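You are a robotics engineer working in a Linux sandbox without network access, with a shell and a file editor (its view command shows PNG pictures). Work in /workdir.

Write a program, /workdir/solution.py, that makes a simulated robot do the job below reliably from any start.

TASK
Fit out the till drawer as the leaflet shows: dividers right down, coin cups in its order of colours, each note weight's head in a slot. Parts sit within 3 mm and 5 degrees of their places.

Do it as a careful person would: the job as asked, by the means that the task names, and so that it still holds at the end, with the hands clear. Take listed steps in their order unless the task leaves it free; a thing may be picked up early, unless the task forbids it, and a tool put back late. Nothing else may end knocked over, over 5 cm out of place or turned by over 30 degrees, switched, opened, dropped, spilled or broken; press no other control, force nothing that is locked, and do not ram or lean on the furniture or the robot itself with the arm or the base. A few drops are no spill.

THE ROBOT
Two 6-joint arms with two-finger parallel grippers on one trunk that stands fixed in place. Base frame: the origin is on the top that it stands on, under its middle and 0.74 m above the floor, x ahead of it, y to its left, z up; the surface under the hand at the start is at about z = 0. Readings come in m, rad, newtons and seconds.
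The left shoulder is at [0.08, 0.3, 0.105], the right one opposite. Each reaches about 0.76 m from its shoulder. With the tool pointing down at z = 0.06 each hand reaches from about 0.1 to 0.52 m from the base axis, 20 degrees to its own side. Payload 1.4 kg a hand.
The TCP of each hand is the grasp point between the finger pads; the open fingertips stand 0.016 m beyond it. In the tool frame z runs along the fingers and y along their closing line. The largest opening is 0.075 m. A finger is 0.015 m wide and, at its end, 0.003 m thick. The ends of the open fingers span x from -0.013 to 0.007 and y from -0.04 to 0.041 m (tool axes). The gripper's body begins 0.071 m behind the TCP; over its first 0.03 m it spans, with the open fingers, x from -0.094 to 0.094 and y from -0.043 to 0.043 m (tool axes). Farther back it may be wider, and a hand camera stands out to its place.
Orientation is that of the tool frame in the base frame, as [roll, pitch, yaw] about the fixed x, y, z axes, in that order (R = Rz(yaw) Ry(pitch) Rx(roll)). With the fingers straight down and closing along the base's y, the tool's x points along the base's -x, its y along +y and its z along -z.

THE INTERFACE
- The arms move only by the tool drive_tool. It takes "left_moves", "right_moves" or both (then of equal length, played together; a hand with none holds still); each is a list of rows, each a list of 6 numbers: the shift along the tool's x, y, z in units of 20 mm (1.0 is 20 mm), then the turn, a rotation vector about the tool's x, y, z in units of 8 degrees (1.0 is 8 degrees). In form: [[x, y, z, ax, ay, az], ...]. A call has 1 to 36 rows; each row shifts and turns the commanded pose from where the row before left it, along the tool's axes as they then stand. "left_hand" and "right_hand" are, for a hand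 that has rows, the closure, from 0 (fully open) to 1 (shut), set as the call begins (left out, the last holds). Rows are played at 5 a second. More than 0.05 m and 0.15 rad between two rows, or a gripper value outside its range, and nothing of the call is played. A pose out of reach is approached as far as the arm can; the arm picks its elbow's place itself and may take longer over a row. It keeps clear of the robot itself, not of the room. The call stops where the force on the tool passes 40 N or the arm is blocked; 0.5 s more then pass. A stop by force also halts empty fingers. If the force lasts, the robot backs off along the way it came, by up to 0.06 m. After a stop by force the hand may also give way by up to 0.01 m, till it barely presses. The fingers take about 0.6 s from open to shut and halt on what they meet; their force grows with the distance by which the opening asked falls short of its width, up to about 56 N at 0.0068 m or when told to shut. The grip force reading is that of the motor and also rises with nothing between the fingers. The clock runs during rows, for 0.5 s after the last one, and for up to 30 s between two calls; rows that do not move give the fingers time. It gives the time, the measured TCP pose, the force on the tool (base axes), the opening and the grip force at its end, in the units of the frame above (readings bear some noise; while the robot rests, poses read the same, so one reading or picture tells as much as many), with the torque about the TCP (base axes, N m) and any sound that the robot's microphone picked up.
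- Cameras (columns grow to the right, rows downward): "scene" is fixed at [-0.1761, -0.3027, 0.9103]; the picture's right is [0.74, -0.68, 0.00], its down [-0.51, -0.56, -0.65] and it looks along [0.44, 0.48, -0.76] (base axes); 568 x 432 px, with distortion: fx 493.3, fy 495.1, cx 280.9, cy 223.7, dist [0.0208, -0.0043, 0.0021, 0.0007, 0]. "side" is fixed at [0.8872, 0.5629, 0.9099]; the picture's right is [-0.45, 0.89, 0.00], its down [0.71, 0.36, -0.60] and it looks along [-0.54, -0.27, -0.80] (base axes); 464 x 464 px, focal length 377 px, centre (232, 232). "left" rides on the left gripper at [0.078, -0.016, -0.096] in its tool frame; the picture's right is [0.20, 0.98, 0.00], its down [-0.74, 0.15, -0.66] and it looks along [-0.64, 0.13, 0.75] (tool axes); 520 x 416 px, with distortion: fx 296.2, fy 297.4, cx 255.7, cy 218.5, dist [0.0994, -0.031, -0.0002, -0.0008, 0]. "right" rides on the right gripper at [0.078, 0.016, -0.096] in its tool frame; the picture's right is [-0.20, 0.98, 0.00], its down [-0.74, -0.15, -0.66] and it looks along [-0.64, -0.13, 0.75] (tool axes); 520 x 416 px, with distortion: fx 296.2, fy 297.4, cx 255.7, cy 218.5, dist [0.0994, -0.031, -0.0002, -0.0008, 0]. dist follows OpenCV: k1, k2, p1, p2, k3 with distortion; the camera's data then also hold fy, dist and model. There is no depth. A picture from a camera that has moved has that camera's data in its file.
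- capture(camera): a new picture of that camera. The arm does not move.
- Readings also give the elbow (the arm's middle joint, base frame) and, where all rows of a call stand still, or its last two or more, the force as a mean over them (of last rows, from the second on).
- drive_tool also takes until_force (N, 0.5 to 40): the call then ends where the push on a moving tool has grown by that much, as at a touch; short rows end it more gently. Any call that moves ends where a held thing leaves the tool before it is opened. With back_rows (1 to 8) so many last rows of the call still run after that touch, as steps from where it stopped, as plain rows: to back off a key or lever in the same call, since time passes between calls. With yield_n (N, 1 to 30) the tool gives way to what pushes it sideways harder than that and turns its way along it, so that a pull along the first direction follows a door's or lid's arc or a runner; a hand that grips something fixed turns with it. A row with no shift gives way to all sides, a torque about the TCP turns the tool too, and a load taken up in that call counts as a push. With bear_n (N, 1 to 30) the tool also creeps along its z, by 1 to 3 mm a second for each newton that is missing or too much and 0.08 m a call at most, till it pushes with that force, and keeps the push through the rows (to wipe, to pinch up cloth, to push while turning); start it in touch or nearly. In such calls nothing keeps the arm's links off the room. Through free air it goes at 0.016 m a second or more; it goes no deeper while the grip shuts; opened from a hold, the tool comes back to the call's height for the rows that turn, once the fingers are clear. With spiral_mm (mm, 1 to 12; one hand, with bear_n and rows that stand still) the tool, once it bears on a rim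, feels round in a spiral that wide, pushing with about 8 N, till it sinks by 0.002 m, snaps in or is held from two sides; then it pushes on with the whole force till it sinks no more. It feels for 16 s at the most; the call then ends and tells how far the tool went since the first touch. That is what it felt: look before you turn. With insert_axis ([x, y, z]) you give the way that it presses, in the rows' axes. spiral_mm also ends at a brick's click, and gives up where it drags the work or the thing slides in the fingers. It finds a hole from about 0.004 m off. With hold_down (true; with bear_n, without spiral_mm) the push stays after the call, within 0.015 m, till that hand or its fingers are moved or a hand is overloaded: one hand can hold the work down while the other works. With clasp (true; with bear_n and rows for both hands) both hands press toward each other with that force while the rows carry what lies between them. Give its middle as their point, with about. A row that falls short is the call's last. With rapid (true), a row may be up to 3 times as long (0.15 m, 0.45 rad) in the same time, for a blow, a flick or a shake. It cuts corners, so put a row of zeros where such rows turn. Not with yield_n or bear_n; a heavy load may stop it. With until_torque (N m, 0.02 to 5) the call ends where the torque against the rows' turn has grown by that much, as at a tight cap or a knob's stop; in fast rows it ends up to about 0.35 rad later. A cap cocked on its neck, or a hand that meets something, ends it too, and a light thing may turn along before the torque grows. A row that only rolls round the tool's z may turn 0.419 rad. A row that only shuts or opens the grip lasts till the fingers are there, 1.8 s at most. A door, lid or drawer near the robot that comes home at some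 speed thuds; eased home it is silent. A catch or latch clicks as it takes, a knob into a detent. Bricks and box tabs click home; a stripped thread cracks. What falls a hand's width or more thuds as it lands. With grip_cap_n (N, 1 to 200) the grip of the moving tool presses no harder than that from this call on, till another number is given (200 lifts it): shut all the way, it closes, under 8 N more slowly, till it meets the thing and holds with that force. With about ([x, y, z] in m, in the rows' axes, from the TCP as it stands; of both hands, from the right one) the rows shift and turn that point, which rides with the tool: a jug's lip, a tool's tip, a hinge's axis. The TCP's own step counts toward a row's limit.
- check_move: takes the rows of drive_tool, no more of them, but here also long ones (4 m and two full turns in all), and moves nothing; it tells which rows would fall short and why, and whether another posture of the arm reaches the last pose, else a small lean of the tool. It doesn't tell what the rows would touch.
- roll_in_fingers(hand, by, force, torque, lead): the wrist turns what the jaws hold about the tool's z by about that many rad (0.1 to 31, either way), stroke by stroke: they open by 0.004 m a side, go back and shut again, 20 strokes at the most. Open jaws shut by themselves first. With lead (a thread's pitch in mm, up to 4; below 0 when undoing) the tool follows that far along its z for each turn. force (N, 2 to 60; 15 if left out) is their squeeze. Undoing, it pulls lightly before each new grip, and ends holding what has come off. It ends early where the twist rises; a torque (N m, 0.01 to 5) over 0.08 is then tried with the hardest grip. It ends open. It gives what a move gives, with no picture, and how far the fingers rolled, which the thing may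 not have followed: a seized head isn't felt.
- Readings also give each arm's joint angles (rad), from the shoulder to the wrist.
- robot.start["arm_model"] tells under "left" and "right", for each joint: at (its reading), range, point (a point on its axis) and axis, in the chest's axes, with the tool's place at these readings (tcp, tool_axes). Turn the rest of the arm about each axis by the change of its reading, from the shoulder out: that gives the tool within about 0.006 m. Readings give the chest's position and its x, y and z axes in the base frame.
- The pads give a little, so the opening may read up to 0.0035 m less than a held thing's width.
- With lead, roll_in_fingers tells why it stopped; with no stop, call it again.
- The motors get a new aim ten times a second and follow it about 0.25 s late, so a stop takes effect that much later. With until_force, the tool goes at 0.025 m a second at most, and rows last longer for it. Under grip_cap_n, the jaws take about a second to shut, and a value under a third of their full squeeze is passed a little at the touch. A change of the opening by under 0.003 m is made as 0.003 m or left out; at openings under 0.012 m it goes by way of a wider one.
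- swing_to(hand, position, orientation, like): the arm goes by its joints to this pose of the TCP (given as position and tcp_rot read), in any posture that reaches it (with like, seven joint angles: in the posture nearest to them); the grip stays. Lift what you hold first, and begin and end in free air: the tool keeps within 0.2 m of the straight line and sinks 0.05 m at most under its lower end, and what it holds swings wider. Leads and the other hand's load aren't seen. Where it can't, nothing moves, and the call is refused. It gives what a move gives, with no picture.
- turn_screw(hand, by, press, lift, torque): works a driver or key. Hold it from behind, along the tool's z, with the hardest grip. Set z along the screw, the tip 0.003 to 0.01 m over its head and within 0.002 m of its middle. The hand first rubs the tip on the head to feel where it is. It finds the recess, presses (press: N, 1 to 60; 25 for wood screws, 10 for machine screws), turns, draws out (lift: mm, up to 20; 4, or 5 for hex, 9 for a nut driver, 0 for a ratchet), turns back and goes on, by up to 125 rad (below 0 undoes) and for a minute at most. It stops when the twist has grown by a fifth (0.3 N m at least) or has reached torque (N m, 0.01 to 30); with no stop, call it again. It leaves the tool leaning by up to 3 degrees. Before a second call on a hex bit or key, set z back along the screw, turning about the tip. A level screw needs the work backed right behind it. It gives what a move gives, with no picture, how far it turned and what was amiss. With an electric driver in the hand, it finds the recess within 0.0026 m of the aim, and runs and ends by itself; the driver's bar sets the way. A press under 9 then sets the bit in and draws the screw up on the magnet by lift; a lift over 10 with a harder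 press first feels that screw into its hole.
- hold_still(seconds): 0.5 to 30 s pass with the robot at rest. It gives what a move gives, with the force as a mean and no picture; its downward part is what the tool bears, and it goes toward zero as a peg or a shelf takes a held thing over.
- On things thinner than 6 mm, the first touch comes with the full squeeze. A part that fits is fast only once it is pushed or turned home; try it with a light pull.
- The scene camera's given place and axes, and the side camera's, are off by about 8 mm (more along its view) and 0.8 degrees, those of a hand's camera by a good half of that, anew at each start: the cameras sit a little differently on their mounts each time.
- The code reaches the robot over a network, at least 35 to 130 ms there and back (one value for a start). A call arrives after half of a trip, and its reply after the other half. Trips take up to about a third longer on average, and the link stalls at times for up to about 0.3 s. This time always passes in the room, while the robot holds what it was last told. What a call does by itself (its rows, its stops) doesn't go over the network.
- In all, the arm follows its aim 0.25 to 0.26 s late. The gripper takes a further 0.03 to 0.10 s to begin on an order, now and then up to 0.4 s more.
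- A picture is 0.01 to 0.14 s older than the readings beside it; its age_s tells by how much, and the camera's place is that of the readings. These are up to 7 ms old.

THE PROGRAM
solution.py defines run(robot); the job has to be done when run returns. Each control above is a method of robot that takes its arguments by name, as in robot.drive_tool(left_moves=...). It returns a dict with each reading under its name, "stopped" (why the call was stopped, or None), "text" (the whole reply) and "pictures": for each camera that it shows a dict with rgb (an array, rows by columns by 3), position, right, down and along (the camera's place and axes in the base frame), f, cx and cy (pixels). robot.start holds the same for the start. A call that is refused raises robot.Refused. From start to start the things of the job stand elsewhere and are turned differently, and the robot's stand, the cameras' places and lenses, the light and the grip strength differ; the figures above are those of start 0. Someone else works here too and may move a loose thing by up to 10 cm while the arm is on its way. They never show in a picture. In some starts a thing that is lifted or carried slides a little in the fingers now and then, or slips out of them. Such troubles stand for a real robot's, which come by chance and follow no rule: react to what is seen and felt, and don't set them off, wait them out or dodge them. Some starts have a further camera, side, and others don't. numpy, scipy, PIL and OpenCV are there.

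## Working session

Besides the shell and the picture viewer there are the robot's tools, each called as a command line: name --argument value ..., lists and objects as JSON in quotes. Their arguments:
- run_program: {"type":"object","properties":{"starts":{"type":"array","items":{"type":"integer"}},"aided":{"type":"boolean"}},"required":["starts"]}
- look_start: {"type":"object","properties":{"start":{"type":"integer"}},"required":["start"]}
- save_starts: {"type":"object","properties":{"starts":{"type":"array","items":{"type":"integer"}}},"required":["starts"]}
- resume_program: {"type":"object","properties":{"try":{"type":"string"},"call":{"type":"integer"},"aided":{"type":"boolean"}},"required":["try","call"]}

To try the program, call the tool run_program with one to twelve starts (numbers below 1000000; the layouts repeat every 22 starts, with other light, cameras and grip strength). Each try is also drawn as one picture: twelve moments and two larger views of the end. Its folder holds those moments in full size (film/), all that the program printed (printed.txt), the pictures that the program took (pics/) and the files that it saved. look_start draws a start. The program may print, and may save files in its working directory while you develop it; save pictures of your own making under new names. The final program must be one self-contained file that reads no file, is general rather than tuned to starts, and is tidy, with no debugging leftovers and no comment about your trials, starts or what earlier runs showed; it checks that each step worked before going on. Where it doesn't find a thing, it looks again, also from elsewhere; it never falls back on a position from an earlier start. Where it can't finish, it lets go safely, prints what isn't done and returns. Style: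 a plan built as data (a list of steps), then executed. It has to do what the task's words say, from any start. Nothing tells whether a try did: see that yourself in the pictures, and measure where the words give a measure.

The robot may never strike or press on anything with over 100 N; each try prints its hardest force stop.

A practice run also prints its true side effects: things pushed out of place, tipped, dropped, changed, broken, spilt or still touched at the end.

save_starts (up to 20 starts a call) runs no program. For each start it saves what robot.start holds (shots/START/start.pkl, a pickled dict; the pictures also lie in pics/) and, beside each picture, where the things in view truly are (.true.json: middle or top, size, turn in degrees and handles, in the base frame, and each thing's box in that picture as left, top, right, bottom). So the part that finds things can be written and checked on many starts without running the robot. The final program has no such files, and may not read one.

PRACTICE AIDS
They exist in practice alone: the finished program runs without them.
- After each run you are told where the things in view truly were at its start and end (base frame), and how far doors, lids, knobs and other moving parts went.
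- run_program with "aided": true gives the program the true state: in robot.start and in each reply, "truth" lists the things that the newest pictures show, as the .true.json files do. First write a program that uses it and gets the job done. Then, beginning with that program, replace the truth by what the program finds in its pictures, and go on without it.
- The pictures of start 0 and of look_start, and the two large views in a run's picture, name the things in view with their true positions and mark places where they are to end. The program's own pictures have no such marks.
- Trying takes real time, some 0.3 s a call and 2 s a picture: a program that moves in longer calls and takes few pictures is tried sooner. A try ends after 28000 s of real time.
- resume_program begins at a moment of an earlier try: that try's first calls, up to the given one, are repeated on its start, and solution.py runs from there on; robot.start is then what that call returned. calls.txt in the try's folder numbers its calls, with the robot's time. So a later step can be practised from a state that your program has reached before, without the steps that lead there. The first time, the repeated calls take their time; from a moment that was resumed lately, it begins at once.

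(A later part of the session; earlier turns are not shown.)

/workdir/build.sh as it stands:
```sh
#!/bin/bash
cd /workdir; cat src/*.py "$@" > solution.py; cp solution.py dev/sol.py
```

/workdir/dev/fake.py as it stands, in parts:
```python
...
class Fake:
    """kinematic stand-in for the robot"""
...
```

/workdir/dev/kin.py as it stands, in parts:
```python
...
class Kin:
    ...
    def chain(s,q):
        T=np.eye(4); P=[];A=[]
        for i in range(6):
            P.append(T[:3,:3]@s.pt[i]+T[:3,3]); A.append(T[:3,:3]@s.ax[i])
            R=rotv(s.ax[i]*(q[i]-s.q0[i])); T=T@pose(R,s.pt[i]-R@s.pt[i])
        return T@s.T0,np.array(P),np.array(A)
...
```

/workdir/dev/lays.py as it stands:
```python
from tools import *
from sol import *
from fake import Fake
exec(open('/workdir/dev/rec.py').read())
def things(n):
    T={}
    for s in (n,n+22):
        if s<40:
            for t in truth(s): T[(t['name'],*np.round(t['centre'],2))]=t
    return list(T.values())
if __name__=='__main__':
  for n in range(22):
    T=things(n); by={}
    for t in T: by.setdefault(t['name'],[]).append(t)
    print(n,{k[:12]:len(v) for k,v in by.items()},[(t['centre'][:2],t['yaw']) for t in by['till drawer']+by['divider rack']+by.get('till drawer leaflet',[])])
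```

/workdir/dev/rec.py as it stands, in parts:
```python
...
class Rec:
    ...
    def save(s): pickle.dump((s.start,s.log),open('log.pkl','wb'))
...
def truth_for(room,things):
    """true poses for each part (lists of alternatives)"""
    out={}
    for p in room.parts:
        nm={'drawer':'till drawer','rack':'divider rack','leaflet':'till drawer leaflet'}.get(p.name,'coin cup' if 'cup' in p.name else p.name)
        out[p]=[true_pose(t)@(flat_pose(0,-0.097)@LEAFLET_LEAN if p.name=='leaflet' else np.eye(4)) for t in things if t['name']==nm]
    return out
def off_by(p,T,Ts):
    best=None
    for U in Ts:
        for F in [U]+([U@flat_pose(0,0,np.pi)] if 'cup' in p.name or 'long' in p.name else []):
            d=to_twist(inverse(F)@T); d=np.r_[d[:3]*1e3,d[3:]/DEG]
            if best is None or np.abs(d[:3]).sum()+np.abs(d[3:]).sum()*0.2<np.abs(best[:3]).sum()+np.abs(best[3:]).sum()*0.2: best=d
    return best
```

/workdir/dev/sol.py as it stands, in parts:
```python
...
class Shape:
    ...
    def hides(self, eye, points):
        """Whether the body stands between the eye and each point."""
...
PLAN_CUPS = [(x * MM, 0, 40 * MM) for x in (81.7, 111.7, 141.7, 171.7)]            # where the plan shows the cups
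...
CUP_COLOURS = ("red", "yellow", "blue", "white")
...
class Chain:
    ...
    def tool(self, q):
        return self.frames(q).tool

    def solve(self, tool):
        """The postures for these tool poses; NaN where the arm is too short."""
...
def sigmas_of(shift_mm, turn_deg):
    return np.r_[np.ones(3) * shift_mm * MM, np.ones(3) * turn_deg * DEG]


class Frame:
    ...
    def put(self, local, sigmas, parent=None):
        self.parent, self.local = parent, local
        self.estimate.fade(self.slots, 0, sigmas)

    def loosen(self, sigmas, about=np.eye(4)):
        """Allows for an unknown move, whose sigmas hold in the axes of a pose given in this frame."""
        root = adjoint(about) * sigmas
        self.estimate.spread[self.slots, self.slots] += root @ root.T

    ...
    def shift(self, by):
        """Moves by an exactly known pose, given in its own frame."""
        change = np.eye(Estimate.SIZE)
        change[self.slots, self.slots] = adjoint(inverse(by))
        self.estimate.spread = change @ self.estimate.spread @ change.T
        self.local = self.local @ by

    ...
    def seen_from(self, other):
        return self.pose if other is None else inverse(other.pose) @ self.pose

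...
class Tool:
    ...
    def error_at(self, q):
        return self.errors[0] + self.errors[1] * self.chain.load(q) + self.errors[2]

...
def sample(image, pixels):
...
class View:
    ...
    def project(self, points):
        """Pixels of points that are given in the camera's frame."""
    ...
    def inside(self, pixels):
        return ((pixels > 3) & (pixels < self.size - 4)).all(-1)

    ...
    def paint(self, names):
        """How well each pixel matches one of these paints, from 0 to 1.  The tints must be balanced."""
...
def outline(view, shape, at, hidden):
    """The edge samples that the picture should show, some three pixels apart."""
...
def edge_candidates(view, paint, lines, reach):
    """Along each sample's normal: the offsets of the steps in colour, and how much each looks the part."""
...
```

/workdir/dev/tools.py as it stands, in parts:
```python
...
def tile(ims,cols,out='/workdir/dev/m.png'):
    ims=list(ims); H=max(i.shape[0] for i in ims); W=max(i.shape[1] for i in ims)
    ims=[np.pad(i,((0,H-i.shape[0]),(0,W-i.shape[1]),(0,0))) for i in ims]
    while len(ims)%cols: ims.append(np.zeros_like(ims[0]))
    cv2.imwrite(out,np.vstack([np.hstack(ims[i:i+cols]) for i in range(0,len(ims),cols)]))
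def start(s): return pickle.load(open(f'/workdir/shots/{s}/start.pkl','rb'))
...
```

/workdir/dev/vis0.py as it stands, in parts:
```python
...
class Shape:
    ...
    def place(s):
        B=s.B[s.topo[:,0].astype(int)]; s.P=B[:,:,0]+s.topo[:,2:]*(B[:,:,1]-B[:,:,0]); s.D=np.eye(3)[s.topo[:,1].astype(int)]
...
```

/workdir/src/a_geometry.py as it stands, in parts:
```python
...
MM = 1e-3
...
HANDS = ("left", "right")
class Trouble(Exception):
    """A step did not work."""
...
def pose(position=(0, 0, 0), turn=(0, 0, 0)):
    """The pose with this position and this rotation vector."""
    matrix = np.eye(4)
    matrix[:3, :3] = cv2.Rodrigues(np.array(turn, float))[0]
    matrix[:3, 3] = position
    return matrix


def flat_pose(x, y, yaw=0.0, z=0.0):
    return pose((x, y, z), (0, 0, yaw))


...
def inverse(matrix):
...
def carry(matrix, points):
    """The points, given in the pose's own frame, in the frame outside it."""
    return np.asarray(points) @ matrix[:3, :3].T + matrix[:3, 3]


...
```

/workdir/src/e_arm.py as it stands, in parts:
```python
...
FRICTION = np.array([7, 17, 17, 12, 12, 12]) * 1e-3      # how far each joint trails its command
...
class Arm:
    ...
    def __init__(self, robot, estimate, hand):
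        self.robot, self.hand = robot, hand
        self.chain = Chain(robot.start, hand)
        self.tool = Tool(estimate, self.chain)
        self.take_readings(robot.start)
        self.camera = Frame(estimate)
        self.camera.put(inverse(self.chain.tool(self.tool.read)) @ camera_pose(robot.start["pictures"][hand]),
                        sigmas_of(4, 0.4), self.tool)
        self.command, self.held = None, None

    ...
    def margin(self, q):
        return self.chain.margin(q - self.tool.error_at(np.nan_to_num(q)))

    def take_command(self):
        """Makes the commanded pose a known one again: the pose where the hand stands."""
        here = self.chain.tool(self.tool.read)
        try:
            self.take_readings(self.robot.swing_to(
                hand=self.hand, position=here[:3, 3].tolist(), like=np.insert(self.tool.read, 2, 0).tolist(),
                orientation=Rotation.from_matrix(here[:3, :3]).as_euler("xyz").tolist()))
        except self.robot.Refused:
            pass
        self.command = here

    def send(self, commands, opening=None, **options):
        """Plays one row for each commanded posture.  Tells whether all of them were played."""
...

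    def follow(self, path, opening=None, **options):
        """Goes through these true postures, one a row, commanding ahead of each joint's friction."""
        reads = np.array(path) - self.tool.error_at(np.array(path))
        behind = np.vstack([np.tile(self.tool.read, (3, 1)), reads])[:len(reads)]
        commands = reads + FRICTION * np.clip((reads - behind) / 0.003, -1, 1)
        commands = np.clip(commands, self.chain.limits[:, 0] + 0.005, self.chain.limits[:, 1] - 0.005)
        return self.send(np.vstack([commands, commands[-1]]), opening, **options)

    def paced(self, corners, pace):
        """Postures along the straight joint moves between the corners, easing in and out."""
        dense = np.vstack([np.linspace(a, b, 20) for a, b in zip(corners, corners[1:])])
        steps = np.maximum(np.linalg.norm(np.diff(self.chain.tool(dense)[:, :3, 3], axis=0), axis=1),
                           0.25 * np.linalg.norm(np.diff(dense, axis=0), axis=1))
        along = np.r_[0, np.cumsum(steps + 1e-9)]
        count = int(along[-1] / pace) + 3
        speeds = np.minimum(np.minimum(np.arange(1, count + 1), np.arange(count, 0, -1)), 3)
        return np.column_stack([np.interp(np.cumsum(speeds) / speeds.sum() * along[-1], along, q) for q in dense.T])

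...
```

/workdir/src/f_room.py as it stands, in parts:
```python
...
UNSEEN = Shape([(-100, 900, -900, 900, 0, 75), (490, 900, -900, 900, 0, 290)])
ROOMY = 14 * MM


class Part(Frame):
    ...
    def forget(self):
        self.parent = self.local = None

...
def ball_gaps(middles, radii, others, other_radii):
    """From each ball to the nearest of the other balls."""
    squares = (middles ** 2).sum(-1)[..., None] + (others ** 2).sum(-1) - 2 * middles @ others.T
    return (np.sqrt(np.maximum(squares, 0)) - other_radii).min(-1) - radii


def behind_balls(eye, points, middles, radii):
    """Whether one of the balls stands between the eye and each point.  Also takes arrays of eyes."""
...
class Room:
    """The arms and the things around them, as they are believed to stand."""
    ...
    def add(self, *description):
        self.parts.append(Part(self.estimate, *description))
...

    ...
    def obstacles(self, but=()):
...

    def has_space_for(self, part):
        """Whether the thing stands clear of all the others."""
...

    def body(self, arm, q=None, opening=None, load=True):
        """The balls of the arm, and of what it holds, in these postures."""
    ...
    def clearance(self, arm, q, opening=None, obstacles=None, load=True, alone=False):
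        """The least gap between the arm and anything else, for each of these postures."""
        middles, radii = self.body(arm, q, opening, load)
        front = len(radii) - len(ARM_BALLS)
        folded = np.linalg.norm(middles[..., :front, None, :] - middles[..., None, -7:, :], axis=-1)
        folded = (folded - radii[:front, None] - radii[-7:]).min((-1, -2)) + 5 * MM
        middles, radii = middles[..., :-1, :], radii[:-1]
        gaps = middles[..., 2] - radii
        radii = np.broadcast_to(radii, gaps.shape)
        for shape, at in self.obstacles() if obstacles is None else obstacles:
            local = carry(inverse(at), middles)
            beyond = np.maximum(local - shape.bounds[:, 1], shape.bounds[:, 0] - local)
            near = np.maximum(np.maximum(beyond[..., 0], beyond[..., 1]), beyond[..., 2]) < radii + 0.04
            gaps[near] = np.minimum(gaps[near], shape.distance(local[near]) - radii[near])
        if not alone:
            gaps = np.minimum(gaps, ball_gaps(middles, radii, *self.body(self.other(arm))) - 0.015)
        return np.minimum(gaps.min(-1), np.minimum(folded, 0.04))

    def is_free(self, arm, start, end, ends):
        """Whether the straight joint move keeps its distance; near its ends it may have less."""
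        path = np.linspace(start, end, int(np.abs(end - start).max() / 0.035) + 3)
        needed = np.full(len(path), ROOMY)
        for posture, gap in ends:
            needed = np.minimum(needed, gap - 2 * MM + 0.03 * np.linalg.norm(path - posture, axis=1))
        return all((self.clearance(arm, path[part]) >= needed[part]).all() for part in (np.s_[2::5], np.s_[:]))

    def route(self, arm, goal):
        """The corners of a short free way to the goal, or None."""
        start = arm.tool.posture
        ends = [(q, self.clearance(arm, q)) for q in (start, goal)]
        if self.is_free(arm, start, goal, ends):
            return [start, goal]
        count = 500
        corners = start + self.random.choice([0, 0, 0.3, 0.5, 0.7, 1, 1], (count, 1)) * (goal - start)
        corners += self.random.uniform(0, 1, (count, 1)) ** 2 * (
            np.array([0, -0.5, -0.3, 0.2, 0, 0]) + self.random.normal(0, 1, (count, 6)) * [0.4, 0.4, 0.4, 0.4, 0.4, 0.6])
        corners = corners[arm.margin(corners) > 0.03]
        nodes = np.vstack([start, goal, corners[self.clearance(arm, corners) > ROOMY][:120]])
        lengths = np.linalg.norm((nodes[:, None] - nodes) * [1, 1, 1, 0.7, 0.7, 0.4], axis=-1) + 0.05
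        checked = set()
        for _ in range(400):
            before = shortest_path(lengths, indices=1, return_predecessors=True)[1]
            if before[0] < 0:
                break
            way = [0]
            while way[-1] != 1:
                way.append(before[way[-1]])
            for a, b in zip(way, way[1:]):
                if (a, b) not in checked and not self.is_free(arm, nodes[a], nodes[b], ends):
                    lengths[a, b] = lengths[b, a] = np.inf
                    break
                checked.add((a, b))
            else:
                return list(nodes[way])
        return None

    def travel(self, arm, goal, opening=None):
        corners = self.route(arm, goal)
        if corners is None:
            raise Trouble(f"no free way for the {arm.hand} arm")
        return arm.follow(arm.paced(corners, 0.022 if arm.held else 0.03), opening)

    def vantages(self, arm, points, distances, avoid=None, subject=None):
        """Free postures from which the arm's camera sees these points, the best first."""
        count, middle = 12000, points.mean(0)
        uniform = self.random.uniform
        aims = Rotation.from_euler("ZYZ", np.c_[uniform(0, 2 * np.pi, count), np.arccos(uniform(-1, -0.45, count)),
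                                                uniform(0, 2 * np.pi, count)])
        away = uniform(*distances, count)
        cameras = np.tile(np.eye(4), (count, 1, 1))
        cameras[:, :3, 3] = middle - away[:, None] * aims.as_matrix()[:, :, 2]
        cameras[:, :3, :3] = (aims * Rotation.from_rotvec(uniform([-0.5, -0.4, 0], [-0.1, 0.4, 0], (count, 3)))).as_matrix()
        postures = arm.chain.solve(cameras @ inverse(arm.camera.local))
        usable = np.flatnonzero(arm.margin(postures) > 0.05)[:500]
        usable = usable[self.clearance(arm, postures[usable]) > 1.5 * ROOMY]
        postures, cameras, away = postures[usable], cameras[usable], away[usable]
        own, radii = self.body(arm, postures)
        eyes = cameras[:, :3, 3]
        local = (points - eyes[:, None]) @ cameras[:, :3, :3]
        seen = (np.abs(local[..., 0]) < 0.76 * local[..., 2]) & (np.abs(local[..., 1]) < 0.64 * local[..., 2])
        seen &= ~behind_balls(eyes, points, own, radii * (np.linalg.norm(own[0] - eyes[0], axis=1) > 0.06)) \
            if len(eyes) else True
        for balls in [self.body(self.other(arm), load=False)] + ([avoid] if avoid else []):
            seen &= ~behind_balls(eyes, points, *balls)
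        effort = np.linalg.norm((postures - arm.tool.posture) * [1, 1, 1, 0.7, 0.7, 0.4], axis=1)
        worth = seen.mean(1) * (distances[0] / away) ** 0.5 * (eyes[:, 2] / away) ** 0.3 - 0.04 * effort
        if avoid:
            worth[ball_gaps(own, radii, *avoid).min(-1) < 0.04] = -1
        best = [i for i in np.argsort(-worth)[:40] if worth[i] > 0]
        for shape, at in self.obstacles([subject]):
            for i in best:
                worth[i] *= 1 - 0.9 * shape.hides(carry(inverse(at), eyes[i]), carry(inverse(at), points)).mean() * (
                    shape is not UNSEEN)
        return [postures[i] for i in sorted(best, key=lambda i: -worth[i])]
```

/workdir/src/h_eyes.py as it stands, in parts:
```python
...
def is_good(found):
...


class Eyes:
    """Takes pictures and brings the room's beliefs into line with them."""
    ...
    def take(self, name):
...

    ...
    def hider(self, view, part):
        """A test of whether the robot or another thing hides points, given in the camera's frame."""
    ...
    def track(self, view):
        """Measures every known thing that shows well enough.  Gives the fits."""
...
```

```bash
cd /workdir
python - <<'E'
p='src/e_arm.py'; s=open(p).read()
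i=s.index('    def follow('); j=s.index('    def paced(')
s=s[:i]+'''    def follow(self, path, opening=None, **options):
        """Goes through these true postures, one a row, commanding ahead of each joint's friction."""
        reads = np.array(path) - self.tool.error_at(np.array(path))
        commands = []
        for read, step in zip(reads, np.diff(reads, axis=0, prepend=[self.tool.read])):
            self.lead = np.clip(self.lead + step / 0.0015, -1, 1)
            commands.append(read + FRICTION * self.lead)
        commands = np.clip(commands, self.chain.limits[:, 0] + 0.005, self.chain.limits[:, 1] - 0.005)
        return self.send(np.vstack([commands, commands[-1]]), opening, **options)

'''+s[j:]
s=s.replace("self.command, self.held = None, None","self.command, self.lead, self.held = None, np.zeros(6), None")
s=s.replace("        self.command = here\n","        self.command, self.lead = here, np.zeros(6)\n")
open(p,'w').write(s)

p='src/f_room.py'; s=open(p).read()
i=s.index('    def travel(')
s=s[:i]+'''    def travel(self, arm, goal, opening=None):
        for roomy in (ROOMY, ROOMY, 0.6 * ROOMY, 0.3 * ROOMY):
            corners = self.route(arm, goal, roomy)
            if corners is not None:
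                if arm.follow(arm.paced(corners, 0.022 if arm.held else 0.03), opening):
                    return
                raise Trouble(f"the {arm.hand} arm was stopped on its way")
        raise Trouble(f"no free way for the {arm.hand} arm")

    def vantages(self, arm, points, distances, subject=None, avoid=None):
        """Free postures from which the arm's camera sees these points, the best first."""
        count, uniform = 12000, self.random.uniform
        aims = Rotation.from_euler("ZYZ", np.c_[uniform(0, 2 * np.pi, count), np.arccos(uniform(-1, -0.45, count)),
                                                uniform(0, 2 * np.pi, count)])
        away = uniform(*distances, count)
        cameras = np.tile(np.eye(4), (count, 1, 1))
        cameras[:, :3, 3] = points.mean(0) - away[:, None] * aims.as_matrix()[:, :, 2]
        cameras[:, :3, :3] = (aims * Rotation.from_rotvec(uniform([-0.5, -0.4, 0], [-0.1, 0.4, 0], (count, 3)))).as_matrix()
        postures = arm.chain.solve(cameras @ inverse(arm.camera.local))
        usable = np.flatnonzero(arm.margin(postures) > 0.05)[:500]
        usable = usable[self.clearance(arm, postures[usable]) > 1.5 * ROOMY]
        if len(usable) == 0:
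            return []
        postures, cameras, away = postures[usable], cameras[usable], away[usable]
        own, radii = self.body(arm, postures)
        eyes = cameras[:, :3, 3]
        local = (points - eyes[:, None]) @ cameras[:, :3, :3]
        seen = (np.abs(local[..., 0]) < 0.76 * local[..., 2]) & (np.abs(local[..., 1]) < 0.64 * local[..., 2])
        before_lens = np.linalg.norm(own[0] - eyes[0], axis=1) > 0.06
        for balls in ((own[:, before_lens], radii[before_lens]), self.body(self.other(arm), load=False)):
            seen &= ~behind_balls(eyes, points, *balls)
        effort = np.linalg.norm((postures - arm.tool.posture) * JOINT_EFFORT, axis=1)
        worth = seen.mean(1) * (distances[0] / away) ** 0.5 * (eyes[:, 2] / away) ** 0.3 - 0.02 * effort
        if avoid:
            worth[ball_gaps(own, radii, *avoid).min(-1) < 0.04] = -1
        best = [i for i in np.argsort(-worth)[:40] if worth[i] > 0]
        for shape, at in self.obstacles([subject]):
            for i in best if shape is not UNSEEN else []:
                worth[i] *= 1 - 0.9 * shape.hides(carry(inverse(at), eyes[i]), carry(inverse(at), points)).mean()
        return [postures[i] for i in sorted(best, key=lambda i: -worth[i])]
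'''
s=s.replace("def is_free(self, arm, start, end, ends):","def is_free(self, arm, start, end, ends, roomy):").replace("np.full(len(path), ROOMY)","np.full(len(path), roomy)")
s=s.replace("def route(self, arm, goal):","def route(self, arm, goal, roomy):").replace("goal, ends):\n            return","goal, ends, roomy):\n            return").replace("nodes[b], ends):","nodes[b], ends, roomy):")
s=s.replace("corners) > ROOMY][:120]","corners) > roomy][:120]").replace("(nodes[:, None] - nodes) * [1, 1, 1, 0.7, 0.7, 0.4]","(nodes[:, None] - nodes) * JOINT_EFFORT")
s=s.replace("ROOMY = 14 * MM\n","ROOMY = 14 * MM                                               # the gap that a travelling arm keeps\nJOINT_EFFORT = np.array([1, 1, 1, 0.7, 0.7, 0.4])\n")
open(p,'w').write(s)

p='src/h_eyes.py'; s=open(p).read()
s+='''
    def is_turned_round(self, view, part):
        """Whether the edges that only one of its ends has speak for the thing standing the other way round."""
        poses = [part.seen_from(view.camera) @ turn for turn in (np.eye(4), HALF_TURN)]
        lines = [outline(view, part.shape, at, self.hider(view, part)) for at in poses]
        support = []
        for own, other in (lines, lines[::-1]):
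            if min(len(own.pixels), len(other.pixels)) < 8:
                return False
            apart = np.linalg.norm(own.pixels[:, None] - other.pixels, axis=-1).min(1) > 2.5
            offsets, worth = edge_candidates(view, part.paint, own, 2)
            support.append(((worth * np.exp(-0.5 * offsets ** 2)).max(1) - 0.3)[apart].sum())
        return support[1] > max(support[0], 0) + 1.5
'''
open(p,'w').write(s)
p='src/a_geometry.py'; s=open(p).read()
s=s.rstrip('\n')+'''


HALF_TURN = flat_pose(0, 0, np.pi)
'''
open(p,'w').write(s)
E
cat > src/j_scout.py <<'E'


# ---------------------------------------------------------------- finding the things

SURE, LIKELY, FAINT = 0.6, 0.48, 0.3                     # qualities of a find
BEARINGS = (0.7, 0.27, -0.16, -0.59, -1.02, -1.45, -1.88)


def raised(bearing):
    """A posture high over the table with the camera looking down."""
    return np.array([bearing, -0.35, 1.62, 1.45, 1.25, 1.72])


class Scout:
    """Moves the hand cameras about to find things and to check on them."""

    def __init__(self, room, eyes):
        self.room, self.eyes = room, eyes
        self.hints = []

    def park(self, arm):
        if np.abs(arm.tool.posture - raised(-1.02)).max() > 0.2:
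            self.room.travel(arm, raised(-1.02), None if arm.held else 0)

    def missing(self):
        return [part for part in self.room.parts if not part.known and not isinstance(part.parent, Part)]

    def scan(self, name, enough):
        """Takes a picture and seeks all missing things in it.  Doubtful finds are kept as hints."""
        view = self.eyes.take(name)
        self.eyes.track(view)
        failed = set()
        for part in self.missing():
            if part.name not in failed:
                found = self.eyes.search(view, part, enough)
                if not part.known:
                    failed.add(part.name)
                    self.hints += [(found, part.name)] * (found.quality > FAINT)

    def sweep(self):
        """Swings each hand camera over its side of the table, then asks the fixed cameras."""
        for arm in self.room.arms.values():
            self.park(arm)
        for arm in self.room.arms.values():
            for bearing in BEARINGS:
                self.room.travel(arm, raised(bearing))
                self.scan(arm.hand, SURE)
            self.park(arm)
        for name in self.eyes.cameras:
            if name not in HANDS:
                self.scan(name, np.inf)

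    def follow_hints(self):
        hints, self.hints = sorted(self.hints, key=lambda hint: -hint[0].quality)[:12], []
        for found, name in hints:
            part = next((part for part in self.missing() if part.name == name), None)
            if part is not None:
                part.put(found.pose, sigmas_of([15, 15, 1], [0.3, 0.3, 8]))
                if not self.room.has_space_for(part) or not self.inspect(part, anew=True):
                    part.forget()

    def comb(self, wanted):
        """Looks over the table patch by patch, from close by, till the wanted things are found."""
        for x, y in itertools.product((0.6, 0.4, 0.2), (0, 0.25, -0.25, 0.5, -0.5)):
            if all(part.known for part in wanted):
                return
            patch = np.array(list(itertools.product((x - 0.1, x + 0.1), (y - 0.12, y + 0.12), (0, 0.1))))
            for arm in itertools.islice(self.views_of(patch, (0.3, 0.55)), 1):
                self.scan(arm.hand, SURE)
            self.follow_hints()

    def find(self, wanted):
        """Makes sure that it is known where these things are."""
        for seek in (self.sweep, lambda: self.comb(wanted)):
            if not all(part.known for part in wanted):
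                seek()
                self.follow_hints()
                self.room.surveyed = self.room.leaflet.known
        for part in wanted:
            if not part.known:
                raise Trouble(f"the {part.name} was not found")

    def views_of(self, points, distances, subject=None):
        """Brings a free hand's camera to one good view of the points after another."""
        arms = sorted(self.room.arms.values(), key=lambda arm: np.linalg.norm(arm.chain.base - points.mean(0)))
        for arm in (arm for arm in arms if arm.held is None):
            self.park(self.room.other(arm))
            for posture in self.room.vantages(arm, points, distances, subject)[::12]:
                try:
                    self.room.travel(arm, posture, 0)
                except Trouble:
                    continue
                yield arm

    def inspect(self, part, anew=False):
        """Looks at a thing from close by and seeks it there if it is not in its place.  Tells whether it is seen."""
        distances = (0.27, 0.55) if part.shape.radius > 0.1 else (0.19, 0.4)
        for arm in itertools.islice(self.views_of(carry(part.pose, part.shape.corners), distances, part), 2):
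            view = self.eyes.take(arm.hand)
            if is_good(self.eyes.track(view)[part]) and not anew or self.eyes.search(view, part, LIKELY).quality >= LIKELY:
                if self.eyes.is_turned_round(view, part):
                    part.shift(HALF_TURN)
                    part.loosen(sigmas_of([3, 3, 0], [0, 0, 3]))
                    self.eyes.track(view)
                return True
        return False

    def read_leaflet(self):
        """The colours of the cups in the leaflet's plan, from left to right."""
        leaflet = self.room.leaflet
        spots = np.array(PLAN_CUPS)[:, None] + [(x * MM, 0, z * MM) for x in (-8, -5, 5, 8) for z in (-5, 0, 5)]
        matches = np.zeros((4, 4))
        for arm in self.views_of(carry(leaflet.pose, leaflet.shape.boxes[1].T), (0.25, 0.5), leaflet):
            view = self.eyes.take(arm.hand)
            seen = is_good(self.eyes.track(view)[leaflet])
            pixels = view.project(carry(leaflet.seen_from(view.camera), spots))
            if seen and view.inside(pixels).all():
                matches += [sample(view.paint(colour), pixels).mean(1) for colour in CUP_COLOURS]
                ranked = sorted((matches[order, range(4)].sum(), order) for order in itertools.permutations(range(4)))
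                if ranked[-1][0] > ranked[-2][0] + 0.4:
                    return [CUP_COLOURS[i] for i in ranked[-1][1]]
        raise Trouble("the leaflet could not be read")
E
cat > dev/exp8.py <<'E'

import time
def report(room,things,tag=''):
    TT=truth_for(room,things); out=[]
    for p in room.parts:
        if not p.known: out.append(p.name+' UNKNOWN')
        elif TT[p]:
            d=off_by(p,p.pose,TT[p]); out.append(f"{p.name[:6]}({d[0]:.0f},{d[1]:.0f},{d[2]:.0f};{d[5]:.0f})")
    print(tag,' '.join(out))
def run(robot):
    R=Rec(robot); room=Room(R); eyes=Eyes(R,room); scout=Scout(room,eyes); t=time.time()
    def things():
        seen={}
        for r in [R.start]+[e['reply'] for e in R.log]:
            for x in r.get('truth') or []: seen[(x['name'],*np.round(x['centre'],2))]=x
        return list(seen.values())
    s0=eyes.search
    def search(view,part,enough):
        f=s0(view,part,enough)
        if f.quality>FAINT: print('  ',len(R.log),part.name,round(f.quality,2),f.pose[:2,3].round(3),'taken'*bool(f.quality>=enough))
        return f
    eyes.search=search
    try:
        scout.find(room.parts); report(room,things(),f'found {time.time()-t:.0f}s {len(R.log)}')
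        print(scout.read_leaflet())
        for p in [room.drawer,room.rack]+room.weights: print(p.name,scout.inspect(p),end=';')
        report(room,things(),f'\nend {time.time()-t:.0f}s {len(R.log)}')
        for a in room.arms.values(): print((a.tool.errors*1e3).round(1).tolist())
    except Trouble as e: print('TROUBLE',e); report(room,things())
    finally: R.start['all']=things(); R.save()
E
./build.sh dev/rec.py dev/exp8.py; python -c "import solution"
```

```text
(no output)
```

run_program --starts '[2,3,10,20]' --aided true

```text
start 2: the program ran to its end; ended at 0 s after 0 calls; force stops 0; side effects: none; picture: runs/013_start2/film.png
truly, at the start (base frame, m): till drawer middle [0.308, -0.141, 0.033], turned -93.0 degrees; long divider middle [0.363, 0.283, 0.029], turned -12.0 degrees; short divider middle [0.353, 0.234, 0.029], turned -12.0 degrees; short divider middle [0.343, 0.185, 0.029], turned -12.0 degrees; short divider middle [0.333, 0.136, 0.029], turned -12.0 degrees; coin cup middle [0.32, -0.635, 0.019], turned -118.0 degrees; coin cup middle [0.263, -0.511, 0.019], turned 94.0 degrees; coin cup middle [0.047, -0.479, 0.019], turned -178.0 degrees; coin cup middle [0.249, -0.401, 0.019], turned -168.0 degrees; note weight middle [0.429, -0.417, 0.021], turned -87.0 degrees; note weight middle [0.567, -0.472, 0.021], turned -109.0 degrees; note weight middle [0.398, -0.54, 0.021], turned 91.0 degrees; note weight middle [0.581, -0.621, 0.021], turned 103.0 degrees; divider rack middle [0.348, 0.209, 0.009], turned -102.0 degrees
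truly, at the end (base frame, m): till drawer middle [0.308, -0.141, 0.033], turned -93.0 degrees; long divider middle [0.363, 0.283, 0.029], turned -12.0 degrees; short divider middle [0.353, 0.234, 0.029], turned -12.0 degrees; short divider middle [0.343, 0.185, 0.029], turned -12.0 degrees; short divider middle [0.333, 0.136, 0.029], turned -12.0 degrees; coin cup middle [0.32, -0.635, 0.019], turned -118.0 degrees; coin cup middle [0.263, -0.511, 0.019], turned 94.0 degrees; coin cup middle [0.047, -0.479, 0.019], turned -178.0 degrees; coin cup middle [0.249, -0.401, 0.019], turned -168.0 degrees; note weight middle [0.429, -0.417, 0.021], turned -87.0 degrees; note weight middle [0.567, -0.472, 0.021], turned -109.0 degrees; note weight middle [0.398, -0.54, 0.021], turned 91.0 degrees; note weight middle [0.581, -0.621, 0.021], turned 103.0 degrees; divider rack middle [0.348, 0.209, 0.009], turned -102.0 degrees
TROUBLE no free way for the left arm
 drawer UNKNOWN rack UNKNOWN leaflet UNKNOWN long divider UNKNOWN short divider UNKNOWN short divider UNKNOWN short divider UNKNOWN red cup UNKNOWN yellow cup UNKNOWN blue cup UNKNOWN white cup UNKNOWN note weight UNKNOWN note weight UNKNOWN note weight UNKNOWN note weight UNKNOWN

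start 3: the program ran to its end; ended at 0 s after 0 calls; force stops 0; side effects: none; picture: runs/013_start3/film.png
truly, at the start (base frame, m): till drawer middle [0.319, 0.142, 0.033], turned -94.0 degrees; long divider middle [0.354, 0.585, 0.029], turned -23.0 degrees; short divider middle [0.335, 0.538, 0.029], turned -23.0 degrees; short divider middle [0.316, 0.492, 0.029], turned -23.0 degrees; short divider middle [0.296, 0.446, 0.029], turned -23.0 degrees; coin cup middle [0.286, -0.215, 0.019], turned 94.0 degrees; coin cup middle [0.107, -0.129, 0.019], turned -84.0 degrees; coin cup middle [0.185, -0.328, 0.019], turned 25.0 degrees; coin cup middle [0.315, -0.116, 0.019], turned -84.0 degrees; note weight middle [0.448, -0.086, 0.021], turned -86.0 degrees; note weight middle [0.629, -0.064, 0.021], turned -86.0 degrees; note weight middle [0.391, -0.234, 0.021], turned 69.0 degrees; note weight middle [0.614, -0.184, 0.021], turned 55.0 degrees; divider rack middle [0.325, 0.515, 0.009], turned -113.0 degrees
truly, at the end (base frame, m): till drawer middle [0.319, 0.142, 0.033], turned -94.0 degrees; long divider middle [0.354, 0.585, 0.029], turned -23.0 degrees; short divider middle [0.335, 0.538, 0.029], turned -23.0 degrees; short divider middle [0.316, 0.492, 0.029], turned -23.0 degrees; short divider middle [0.296, 0.446, 0.029], turned -23.0 degrees; coin cup middle [0.286, -0.215, 0.019], turned 94.0 degrees; coin cup middle [0.107, -0.129, 0.019], turned -84.0 degrees; coin cup middle [0.185, -0.328, 0.019], turned 25.0 degrees; coin cup middle [0.315, -0.116, 0.019], turned -84.0 degrees; note weight middle [0.448, -0.086, 0.021], turned -86.0 degrees; note weight middle [0.629, -0.064, 0.021], turned -86.0 degrees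; note weight middle [0.391, -0.234, 0.021], turned 69.0 degrees; note weight middle [0.614, -0.184, 0.021], turned 55.0 degrees; divider rack middle [0.325, 0.515, 0.009], turned -113.0 degrees
TROUBLE no free way for the left arm
 drawer UNKNOWN rack UNKNOWN leaflet UNKNOWN long divider UNKNOWN short divider UNKNOWN short divider UNKNOWN short divider UNKNOWN red cup UNKNOWN yellow cup UNKNOWN blue cup UNKNOWN white cup UNKNOWN note weight UNKNOWN note weight UNKNOWN note weight UNKNOWN note weight UNKNOWN

start 10: the program ran to its end; ended at 0 s after 0 calls; force stops 0; side effects: none; picture: runs/013_start10/film.png
truly, at the start (base frame, m): till drawer middle [0.332, 0.326, 0.033], turned -7.0 degrees; long divider middle [0.27, 0.685, 0.029], turned 1.0 degrees; short divider middle [0.271, 0.635, 0.029], turned 1.0 degrees; short divider middle [0.271, 0.585, 0.029], turned 1.0 degrees; short divider middle [0.272, 0.535, 0.029], turned 1.0 degrees; coin cup middle [0.463, -0.12, 0.019], turned -133.0 degrees; coin cup middle [0.18, 0.003, 0.019], turned -83.0 degrees; coin cup middle [0.351, -0.135, 0.019], turned 161.0 degrees; coin cup middle [0.295, 0.033, 0.019], turned -16.0 degrees; note weight middle [0.493, 0.062, 0.021], turned -59.0 degrees; note weight middle [0.437, 0.13, 0.021], turned -91.0 degrees; note weight middle [0.454, -0.034, 0.021], turned -83.0 degrees; note weight middle [0.598, -0.128, 0.021], turned 74.0 degrees; till drawer leaflet middle [0.669, 0.253, 0.133], turned -94.0 degrees; divider rack middle [0.271, 0.61, 0.009], turned -89.0 degrees
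truly, at the end (base frame, m): till drawer middle [0.332, 0.326, 0.033], turned -7.0 degrees; long divider middle [0.27, 0.685, 0.029], turned 1.0 degrees; short divider middle [0.271, 0.635, 0.029], turned 1.0 degrees; short divider middle [0.271, 0.585, 0.029], turned 1.0 degrees; short divider middle [0.272, 0.535, 0.029], turned 1.0 degrees; coin cup middle [0.463, -0.12, 0.019], turned -133.0 degrees; coin cup middle [0.18, 0.003, 0.019], turned -83.0 degrees; coin cup middle [0.351, -0.135, 0.019], turned 161.0 degrees; coin cup middle [0.295, 0.033, 0.019], turned -16.0 degrees; note weight middle [0.493, 0.062, 0.021], turned -59.0 degrees; note weight middle [0.437, 0.13, 0.021], turned -91.0 degrees; note weight middle [0.454, -0.034, 0.021], turned -83.0 degrees; note weight middle [0.598, -0.128, 0.021], turned 74.0 degrees; till drawer leaflet middle [0.669, 0.253, 0.133], turned -94.0 degrees; divider rack middle [0.271, 0.61, 0.009], turned -89.0 degrees
TROUBLE no free way for the left arm
 drawer UNKNOWN rack UNKNOWN leaflet UNKNOWN long divider UNKNOWN short divider UNKNOWN short divider UNKNOWN short divider UNKNOWN red cup UNKNOWN yellow cup UNKNOWN blue cup UNKNOWN white cup UNKNOWN note weight UNKNOWN note weight UNKNOWN note weight UNKNOWN note weight UNKNOWN

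start 20: the program ran to its end; ended at 0 s after 0 calls; force stops 0; side effects: none; picture: runs/013_start20/film.png
truly, at the start (base frame, m): till drawer middle [0.32, 0.315, 0.033], turned 89.0 degrees; long divider middle [0.262, 0.709, 0.029], turned 5.0 degrees; short divider middle [0.267, 0.66, 0.029], turned 5.0 degrees; short divider middle [0.272, 0.61, 0.029], turned 5.0 degrees; short divider middle [0.276, 0.56, 0.029], turned 5.0 degrees; coin cup middle [0.38, -0.085, 0.019], turned -37.0 degrees; coin cup middle [0.148, 0.028, 0.019], turned 49.0 degrees; coin cup middle [0.214, -0.166, 0.019], turned 145.0 degrees; coin cup middle [0.317, 0.038, 0.019], turned -62.0 degrees; note weight middle [0.598, 0.113, 0.021], turned -87.0 degrees; note weight middle [0.536, 0.048, 0.021], turned 89.0 degrees; note weight middle [0.571, -0.081, 0.021], turned -158.0 degrees; note weight middle [0.51, -0.19, 0.021], turned -90.0 degrees; till drawer leaflet middle [0.619, 0.395, 0.133], turned -94.0 degrees; divider rack middle [0.269, 0.635, 0.009], turned -85.0 degrees
truly, at the end (base frame, m): till drawer middle [0.32, 0.315, 0.033], turned 89.0 degrees; long divider middle [0.262, 0.709, 0.029], turned 5.0 degrees; short divider middle [0.267, 0.66, 0.029], turned 5.0 degrees; short divider middle [0.272, 0.61, 0.029], turned 5.0 degrees; short divider middle [0.276, 0.56, 0.029], turned 5.0 degrees; coin cup middle [0.38, -0.085, 0.019], turned -37.0 degrees; coin cup middle [0.148, 0.028, 0.019], turned 49.0 degrees; coin cup middle [0.214, -0.166, 0.019], turned 145.0 degrees; coin cup middle [0.317, 0.038, 0.019], turned -62.0 degrees; note weight middle [0.598, 0.113, 0.021], turned -87.0 degrees; note weight middle [0.536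, 0.048, 0.021], turned 89.0 degrees; note weight middle [0.571, -0.081, 0.021], turned -158.0 degrees; note weight middle [0.51, -0.19, 0.021], turned -90.0 degrees; till drawer leaflet middle [0.619, 0.395, 0.133], turned -94.0 degrees; divider rack middle [0.269, 0.635, 0.009], turned -85.0 degrees
TROUBLE no free way for the left arm
 drawer UNKNOWN rack UNKNOWN leaflet UNKNOWN long divider UNKNOWN short divider UNKNOWN short divider UNKNOWN short divider UNKNOWN red cup UNKNOWN yellow cup UNKNOWN blue cup UNKNOWN white cup UNKNOWN note weight UNKNOWN note weight UNKNOWN note weight UNKNOWN note weight UNKNOWN
```

```bash
cd /workdir && sed -i 's/middles, radii = middles\[..., :-1, :\], radii\[:-1\]/middles, radii = middles[..., :-2, :], radii[:-2]/' src/f_room.py && ./build.sh dev/rec.py dev/exp8.py && cd dev && cat > t.py <<'E'
from plant import *
for n in (2,3,10):
    R=Fake(n); room=Room(R)
    for a in room.arms.values():
        print(room.clearance(a,a.tool.posture),room.clearance(a,raised(-1.02))); room.travel(a,raised(-1.02),0)
    for a in room.arms.values():
        for b in BEARINGS: room.travel(a,raised(b))
    print(R.calls,R.t)
E
python t.py
```

```text
-0.06392407294785049 0.03469670511217761
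0.020918946498600894 0.03470731508421719
18 35.99999999999997
0.011852501659822174 0.034615852649276316
-0.05732436795104386 0.03459956597197218
18 35.599999999999966
-0.06371886559548881 0.03459932757329186
-0.057691733752089656 0.03459249536293567
18 37.19999999999999
```

run_program --starts '[2,3,10]' --aided true

```text
start 2: the program crashed; ended at 19 s after 6 calls; force stops 0; side effects: none; picture: runs/014_start2/film.png
truly, at the start (base frame, m): till drawer middle [0.308, -0.141, 0.033], turned -93.0 degrees; long divider middle [0.363, 0.283, 0.029], turned -12.0 degrees; short divider middle [0.353, 0.234, 0.029], turned -12.0 degrees; short divider middle [0.343, 0.185, 0.029], turned -12.0 degrees; short divider middle [0.333, 0.136, 0.029], turned -12.0 degrees; coin cup middle [0.32, -0.635, 0.019], turned -118.0 degrees; coin cup middle [0.263, -0.511, 0.019], turned 94.0 degrees; coin cup middle [0.047, -0.479, 0.019], turned -178.0 degrees; coin cup middle [0.249, -0.401, 0.019], turned -168.0 degrees; note weight middle [0.429, -0.417, 0.021], turned -87.0 degrees; note weight middle [0.567, -0.472, 0.021], turned -109.0 degrees; note weight middle [0.398, -0.54, 0.021], turned 91.0 degrees; note weight middle [0.581, -0.621, 0.021], turned 103.0 degrees; divider rack middle [0.348, 0.209, 0.009], turned -102.0 degrees
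truly, at the end (base frame, m): till drawer middle [0.308, -0.141, 0.033], turned -93.0 degrees; long divider middle [0.363, 0.283, 0.029], turned -12.0 degrees; short divider middle [0.353, 0.234, 0.029], turned -12.0 degrees; short divider middle [0.343, 0.185, 0.029], turned -12.0 degrees; short divider middle [0.333, 0.136, 0.029], turned -12.0 degrees; coin cup middle [0.32, -0.635, 0.019], turned -118.0 degrees; coin cup middle [0.263, -0.511, 0.019], turned 94.0 degrees; coin cup middle [0.047, -0.479, 0.019], turned -178.0 degrees; coin cup middle [0.249, -0.401, 0.019], turned -168.0 degrees; note weight middle [0.429, -0.417, 0.021], turned -87.0 degrees; note weight middle [0.567, -0.472, 0.021], turned -109.0 degrees; note weight middle [0.398, -0.54, 0.021], turned 91.0 degrees; note weight middle [0.581, -0.621, 0.021], turned 103.0 degrees; divider rack middle [0.348, 0.209, 0.009], turned -102.0 degrees
   6 drawer 0.49 [ 0.327 -0.053] 
Traceback (most recent call last):
  File "solution.py", line 1527, in run
    scout.find(room.parts); report(room,things(),f'found {time.time()-t:.0f}s {len(R.log)}')
    ~~~~~~~~~~^^^^^^^^^^^^
  File "solution.py", line 1423, in find
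    seek()
    ~~~~^^
  File "solution.py", line 1394, in sweep
    self.scan(arm.hand, SURE)
    ~~~~~~~~~^^^^^^^^^^^^^^^^
  File "solution.py", line 1385, in scan
    self.hints += [(found, part.name)] * (found.quality > FAINT)
                  ~~~~~~~~~~~~~~~~~~~~~^~~~~~~~~~~~~~~~~~~~~~~~~
TypeError: can't multiply sequence by non-int of type 'numpy.bool'

start 3: the program crashed; ended at 19 s after 6 calls; force stops 0; side effects: none; picture: runs/014_start3/film.png
truly, at the start (base frame, m): till drawer middle [0.319, 0.142, 0.033], turned -94.0 degrees; long divider middle [0.354, 0.585, 0.029], turned -23.0 degrees; short divider middle [0.335, 0.538, 0.029], turned -23.0 degrees; short divider middle [0.316, 0.492, 0.029], turned -23.0 degrees; short divider middle [0.296, 0.446, 0.029], turned -23.0 degrees; coin cup middle [0.286, -0.215, 0.019], turned 94.0 degrees; coin cup middle [0.107, -0.129, 0.019], turned -84.0 degrees; coin cup middle [0.185, -0.328, 0.019], turned 25.0 degrees; coin cup middle [0.315, -0.116, 0.019], turned -84.0 degrees; note weight middle [0.448, -0.086, 0.021], turned -86.0 degrees; note weight middle [0.629, -0.064, 0.021], turned -86.0 degrees; note weight middle [0.391, -0.234, 0.021], turned 69.0 degrees; note weight middle [0.614, -0.184, 0.021], turned 55.0 degrees; divider rack middle [0.325, 0.515, 0.009], turned -113.0 degrees
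truly, at the end (base frame, m): till drawer middle [0.319, 0.142, 0.033], turned -94.0 degrees; long divider middle [0.354, 0.585, 0.029], turned -23.0 degrees; short divider middle [0.335, 0.538, 0.029], turned -23.0 degrees; short divider middle [0.316, 0.492, 0.029], turned -23.0 degrees; short divider middle [0.296, 0.446, 0.029], turned -23.0 degrees; coin cup middle [0.286, -0.215, 0.019], turned 94.0 degrees; coin cup middle [0.107, -0.129, 0.019], turned -84.0 degrees; coin cup middle [0.185, -0.328, 0.019], turned 25.0 degrees; coin cup middle [0.315, -0.116, 0.019], turned -84.0 degrees; note weight middle [0.448, -0.086, 0.021], turned -86.0 degrees; note weight middle [0.629, -0.064, 0.021], turned -86.0 degrees; note weight middle [0.391, -0.234, 0.021], turned 69.0 degrees; note weight middle [0.614, -0.184, 0.021], turned 55.0 degrees
   6 drawer 0.8 [0.326 0.136] taken
Traceback (most recent call last):
  File "solution.py", line 1527, in run
    scout.find(room.parts); report(room,things(),f'found {time.time()-t:.0f}s {len(R.log)}')
    ~~~~~~~~~~^^^^^^^^^^^^
  File "solution.py", line 1423, in find
    seek()
    ~~~~^^
  File "solution.py", line 1394, in sweep
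    self.scan(arm.hand, SURE)
    ~~~~~~~~~^^^^^^^^^^^^^^^^
  File "solution.py", line 1385, in scan
    self.hints += [(found, part.name)] * (found.quality > FAINT)
                  ~~~~~~~~~~~~~~~~~~~~~^~~~~~~~~~~~~~~~~~~~~~~~~
TypeError: can't multiply sequence by non-int of type 'numpy.bool'

start 10: the program crashed; ended at 20 s after 6 calls; force stops 0; side effects: none; picture: runs/014_start10/film.png
truly, at the start (base frame, m): till drawer middle [0.332, 0.326, 0.033], turned -7.0 degrees; long divider middle [0.27, 0.685, 0.029], turned 1.0 degrees; short divider middle [0.271, 0.635, 0.029], turned 1.0 degrees; short divider middle [0.271, 0.585, 0.029], turned 1.0 degrees; short divider middle [0.272, 0.535, 0.029], turned 1.0 degrees; coin cup middle [0.463, -0.12, 0.019], turned -133.0 degrees; coin cup middle [0.18, 0.003, 0.019], turned -83.0 degrees; coin cup middle [0.351, -0.135, 0.019], turned 161.0 degrees; coin cup middle [0.295, 0.033, 0.019], turned -16.0 degrees; note weight middle [0.493, 0.062, 0.021], turned -59.0 degrees; note weight middle [0.437, 0.13, 0.021], turned -91.0 degrees; note weight middle [0.454, -0.034, 0.021], turned -83.0 degrees; note weight middle [0.598, -0.128, 0.021], turned 74.0 degrees; till drawer leaflet middle [0.669, 0.253, 0.133], turned -94.0 degrees; divider rack middle [0.271, 0.61, 0.009], turned -89.0 degrees
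truly, at the end (base frame, m): till drawer middle [0.332, 0.326, 0.033], turned -7.0 degrees; long divider middle [0.27, 0.685, 0.029], turned 1.0 degrees; short divider middle [0.271, 0.635, 0.029], turned 1.0 degrees; short divider middle [0.271, 0.585, 0.029], turned 1.0 degrees; short divider middle [0.272, 0.535, 0.029], turned 1.0 degrees; coin cup middle [0.463, -0.12, 0.019], turned -133.0 degrees; coin cup middle [0.18, 0.003, 0.019], turned -83.0 degrees; coin cup middle [0.351, -0.135, 0.019], turned 161.0 degrees; coin cup middle [0.295, 0.033, 0.019], turned -16.0 degrees; note weight middle [0.493, 0.062, 0.021], turned -59.0 degrees; note weight middle [0.437, 0.13, 0.021], turned -91.0 degrees; note weight middle [0.454, -0.034, 0.021], turned -83.0 degrees; note weight middle [0.598, -0.128, 0.021], turned 74.0 degrees
Traceback (most recent call last):
  File "solution.py", line 1527, in run
    scout.find(room.parts); report(room,things(),f'found {time.time()-t:.0f}s {len(R.log)}')
    ~~~~~~~~~~^^^^^^^^^^^^
  File "solution.py", line 1423, in find
    seek()
    ~~~~^^
  File "solution.py", line 1394, in sweep
    self.scan(arm.hand, SURE)
    ~~~~~~~~~^^^^^^^^^^^^^^^^
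  File "solution.py", line 1385, in scan
    self.hints += [(found, part.name)] * (found.quality > FAINT)
                  ~~~~~~~~~~~~~~~~~~~~~^~~~~~~~~~~~~~~~~~~~~~~~~
TypeError: can't multiply sequence by non-int of type 'numpy.bool'
```

```bash
cd /workdir && python - <<'E'
p='src/j_scout.py'; s=open(p).read()
s=s.replace('''                    self.hints += [(found, part.name)] * (found.quality > FAINT)
''','''                    if found.quality > FAINT:
                        self.hints.append((found, part.name))
''')
open(p,'w').write(s)
E
cat >> dev/rec.py <<'E'
_dbg=[]
def dbg(*a):
    if not _dbg: _dbg.append(open('dbg.txt','w'))
    print(*a,file=_dbg[0],flush=True)
E
sed -i 's/print(/dbg(/g' dev/exp8.py; ./build.sh dev/rec.py dev/exp8.py
```

```text
(no output)
```

run_program --starts '[2]' --aided true

```text
start 2: the program ran to its end; ended at 156 s after 56 calls; force stops 0; side effects: none; picture: runs/015_start2/film.png
truly, at the start (base frame, m): till drawer middle [0.308, -0.141, 0.033], turned -93.0 degrees; long divider middle [0.363, 0.283, 0.029], turned -12.0 degrees; short divider middle [0.353, 0.234, 0.029], turned -12.0 degrees; short divider middle [0.343, 0.185, 0.029], turned -12.0 degrees; short divider middle [0.333, 0.136, 0.029], turned -12.0 degrees; coin cup middle [0.32, -0.635, 0.019], turned -118.0 degrees; coin cup middle [0.263, -0.511, 0.019], turned 94.0 degrees; coin cup middle [0.047, -0.479, 0.019], turned -178.0 degrees; coin cup middle [0.249, -0.401, 0.019], turned -168.0 degrees; note weight middle [0.429, -0.417, 0.021], turned -87.0 degrees; note weight middle [0.567, -0.472, 0.021], turned -109.0 degrees; note weight middle [0.398, -0.54, 0.021], turned 91.0 degrees; note weight middle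 [0.581, -0.621, 0.021], turned 103.0 degrees; divider rack middle [0.348, 0.209, 0.009], turned -102.0 degrees
truly, at the end (base frame, m): till drawer middle [0.308, -0.141, 0.033], turned -93.0 degrees; long divider middle [0.363, 0.283, 0.029], turned -12.0 degrees; short divider middle [0.353, 0.234, 0.029], turned -12.0 degrees; short divider middle [0.343, 0.185, 0.029], turned -12.0 degrees; short divider middle [0.333, 0.136, 0.029], turned -12.0 degrees; coin cup middle [0.32, -0.635, 0.019], turned -118.0 degrees; coin cup middle [0.263, -0.511, 0.019], turned 94.0 degrees; coin cup middle [0.047, -0.479, 0.019], turned -178.0 degrees; coin cup middle [0.249, -0.401, 0.019], turned -168.0 degrees; note weight middle [0.429, -0.417, 0.021], turned -87.0 degrees; note weight middle [0.567, -0.472, 0.021], turned -109.0 degrees; note weight middle [0.398, -0.54, 0.021], turned 91.0 degrees; note weight middle [0.581, -0.621, 0.021], turned 103.0 degrees; till drawer leaflet middle [0.626, -0.233, 0.133], turned -68.0 degrees; divider rack middle [0.348, 0.209, 0.009], turned -102.0 degrees
```

```bash
cd /workdir && cat runs/015_start2/dbg.txt
```

```text
   6 drawer 0.49 [ 0.327 -0.053] 
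   6 white cup 0.42 [0.688 0.047] 
   6 note weight 0.46 [0.721 0.286] 
   8 rack 0.36 [0.334 0.159] 
   8 white cup 0.39 [0.621 0.046] 
   8 note weight 0.48 [0.742 0.303] 
   10 rack 0.76 [0.351 0.212] taken
   10 note weight 0.48 [0.808 0.403] 
   12 white cup 0.33 [0.087 0.354] 
   12 note weight 0.43 [0.477 0.608] 
   14 white cup 0.37 [0.077 0.367] 
   14 note weight 0.36 [0.46  0.625] 
   16 white cup 0.32 [0.069 0.361] 
   18 white cup 0.31 [0.058 0.357] 
   18 note weight 0.41 [0.019 0.656] 
   21 drawer 0.67 [ 0.304 -0.125] taken
   21 white cup 0.39 [ 0.728 -0.286] 
   21 note weight 0.38 [0.535 0.055] 
   23 white cup 0.43 [ 0.7  -0.27] 
   23 note weight 0.56 [ 0.57  -0.439] 
   25 white cup 0.36 [ 0.643 -0.304] 
   25 note weight 0.61 [ 0.591 -0.586] taken
   25 note weight 0.63 [ 0.429 -0.39 ] taken
   25 note weight 0.61 [ 0.57  -0.437] taken
   25 note weight 0.4 [ 0.494 -0.859] 
   27 red cup 0.68 [ 0.327 -0.622] taken
   27 white cup 0.63 [ 0.247 -0.389] taken
   27 note weight 0.67 [ 0.401 -0.523] taken
   29 yellow cup 0.67 [ 0.267 -0.496] taken
   33 blue cup 0.67 [ 0.049 -0.475] taken
   36 leaflet 0.41 [ 0.5   -0.132] 
   39 leaflet 0.49 [0.705 0.014] taken
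found 84s 39 drawer(-4,-6,0;0) rack(-3,-7,-0;0) leafle(-150,169,97;-0) long d(-6,3,-0;0) short (-6,3,-0;0) short (-6,3,-0;0) short (-6,3,0;0) red cu(1,7,-0;-0) yellow(-6,-6,-0;1) blue c(-7,5,0;-0) white (-5,6,-0;0) note w(5,4,-0;0) note w(-5,-5,0;-0) note w(-3,-6,-0;-0) note w(4,6,0;-1)
TROUBLE the leaflet could not be read
 drawer(-4,-6,0;0) rack(-3,-7,-0;0) leafle(-121,108,62;-7) long d(-6,3,-0;0) short (-6,3,-0;0) short (-6,3,-0;0) short (-6,3,0;0) red cu(1,7,-0;-0) yellow(-6,-6,-0;1) blue c(-7,5,0;-0) white (-5,6,-0;0) note w(5,4,-0;0) note w(-5,-5,0;-0) note w(-3,-6,-0;-0) note w(4,6,0;-1)
```

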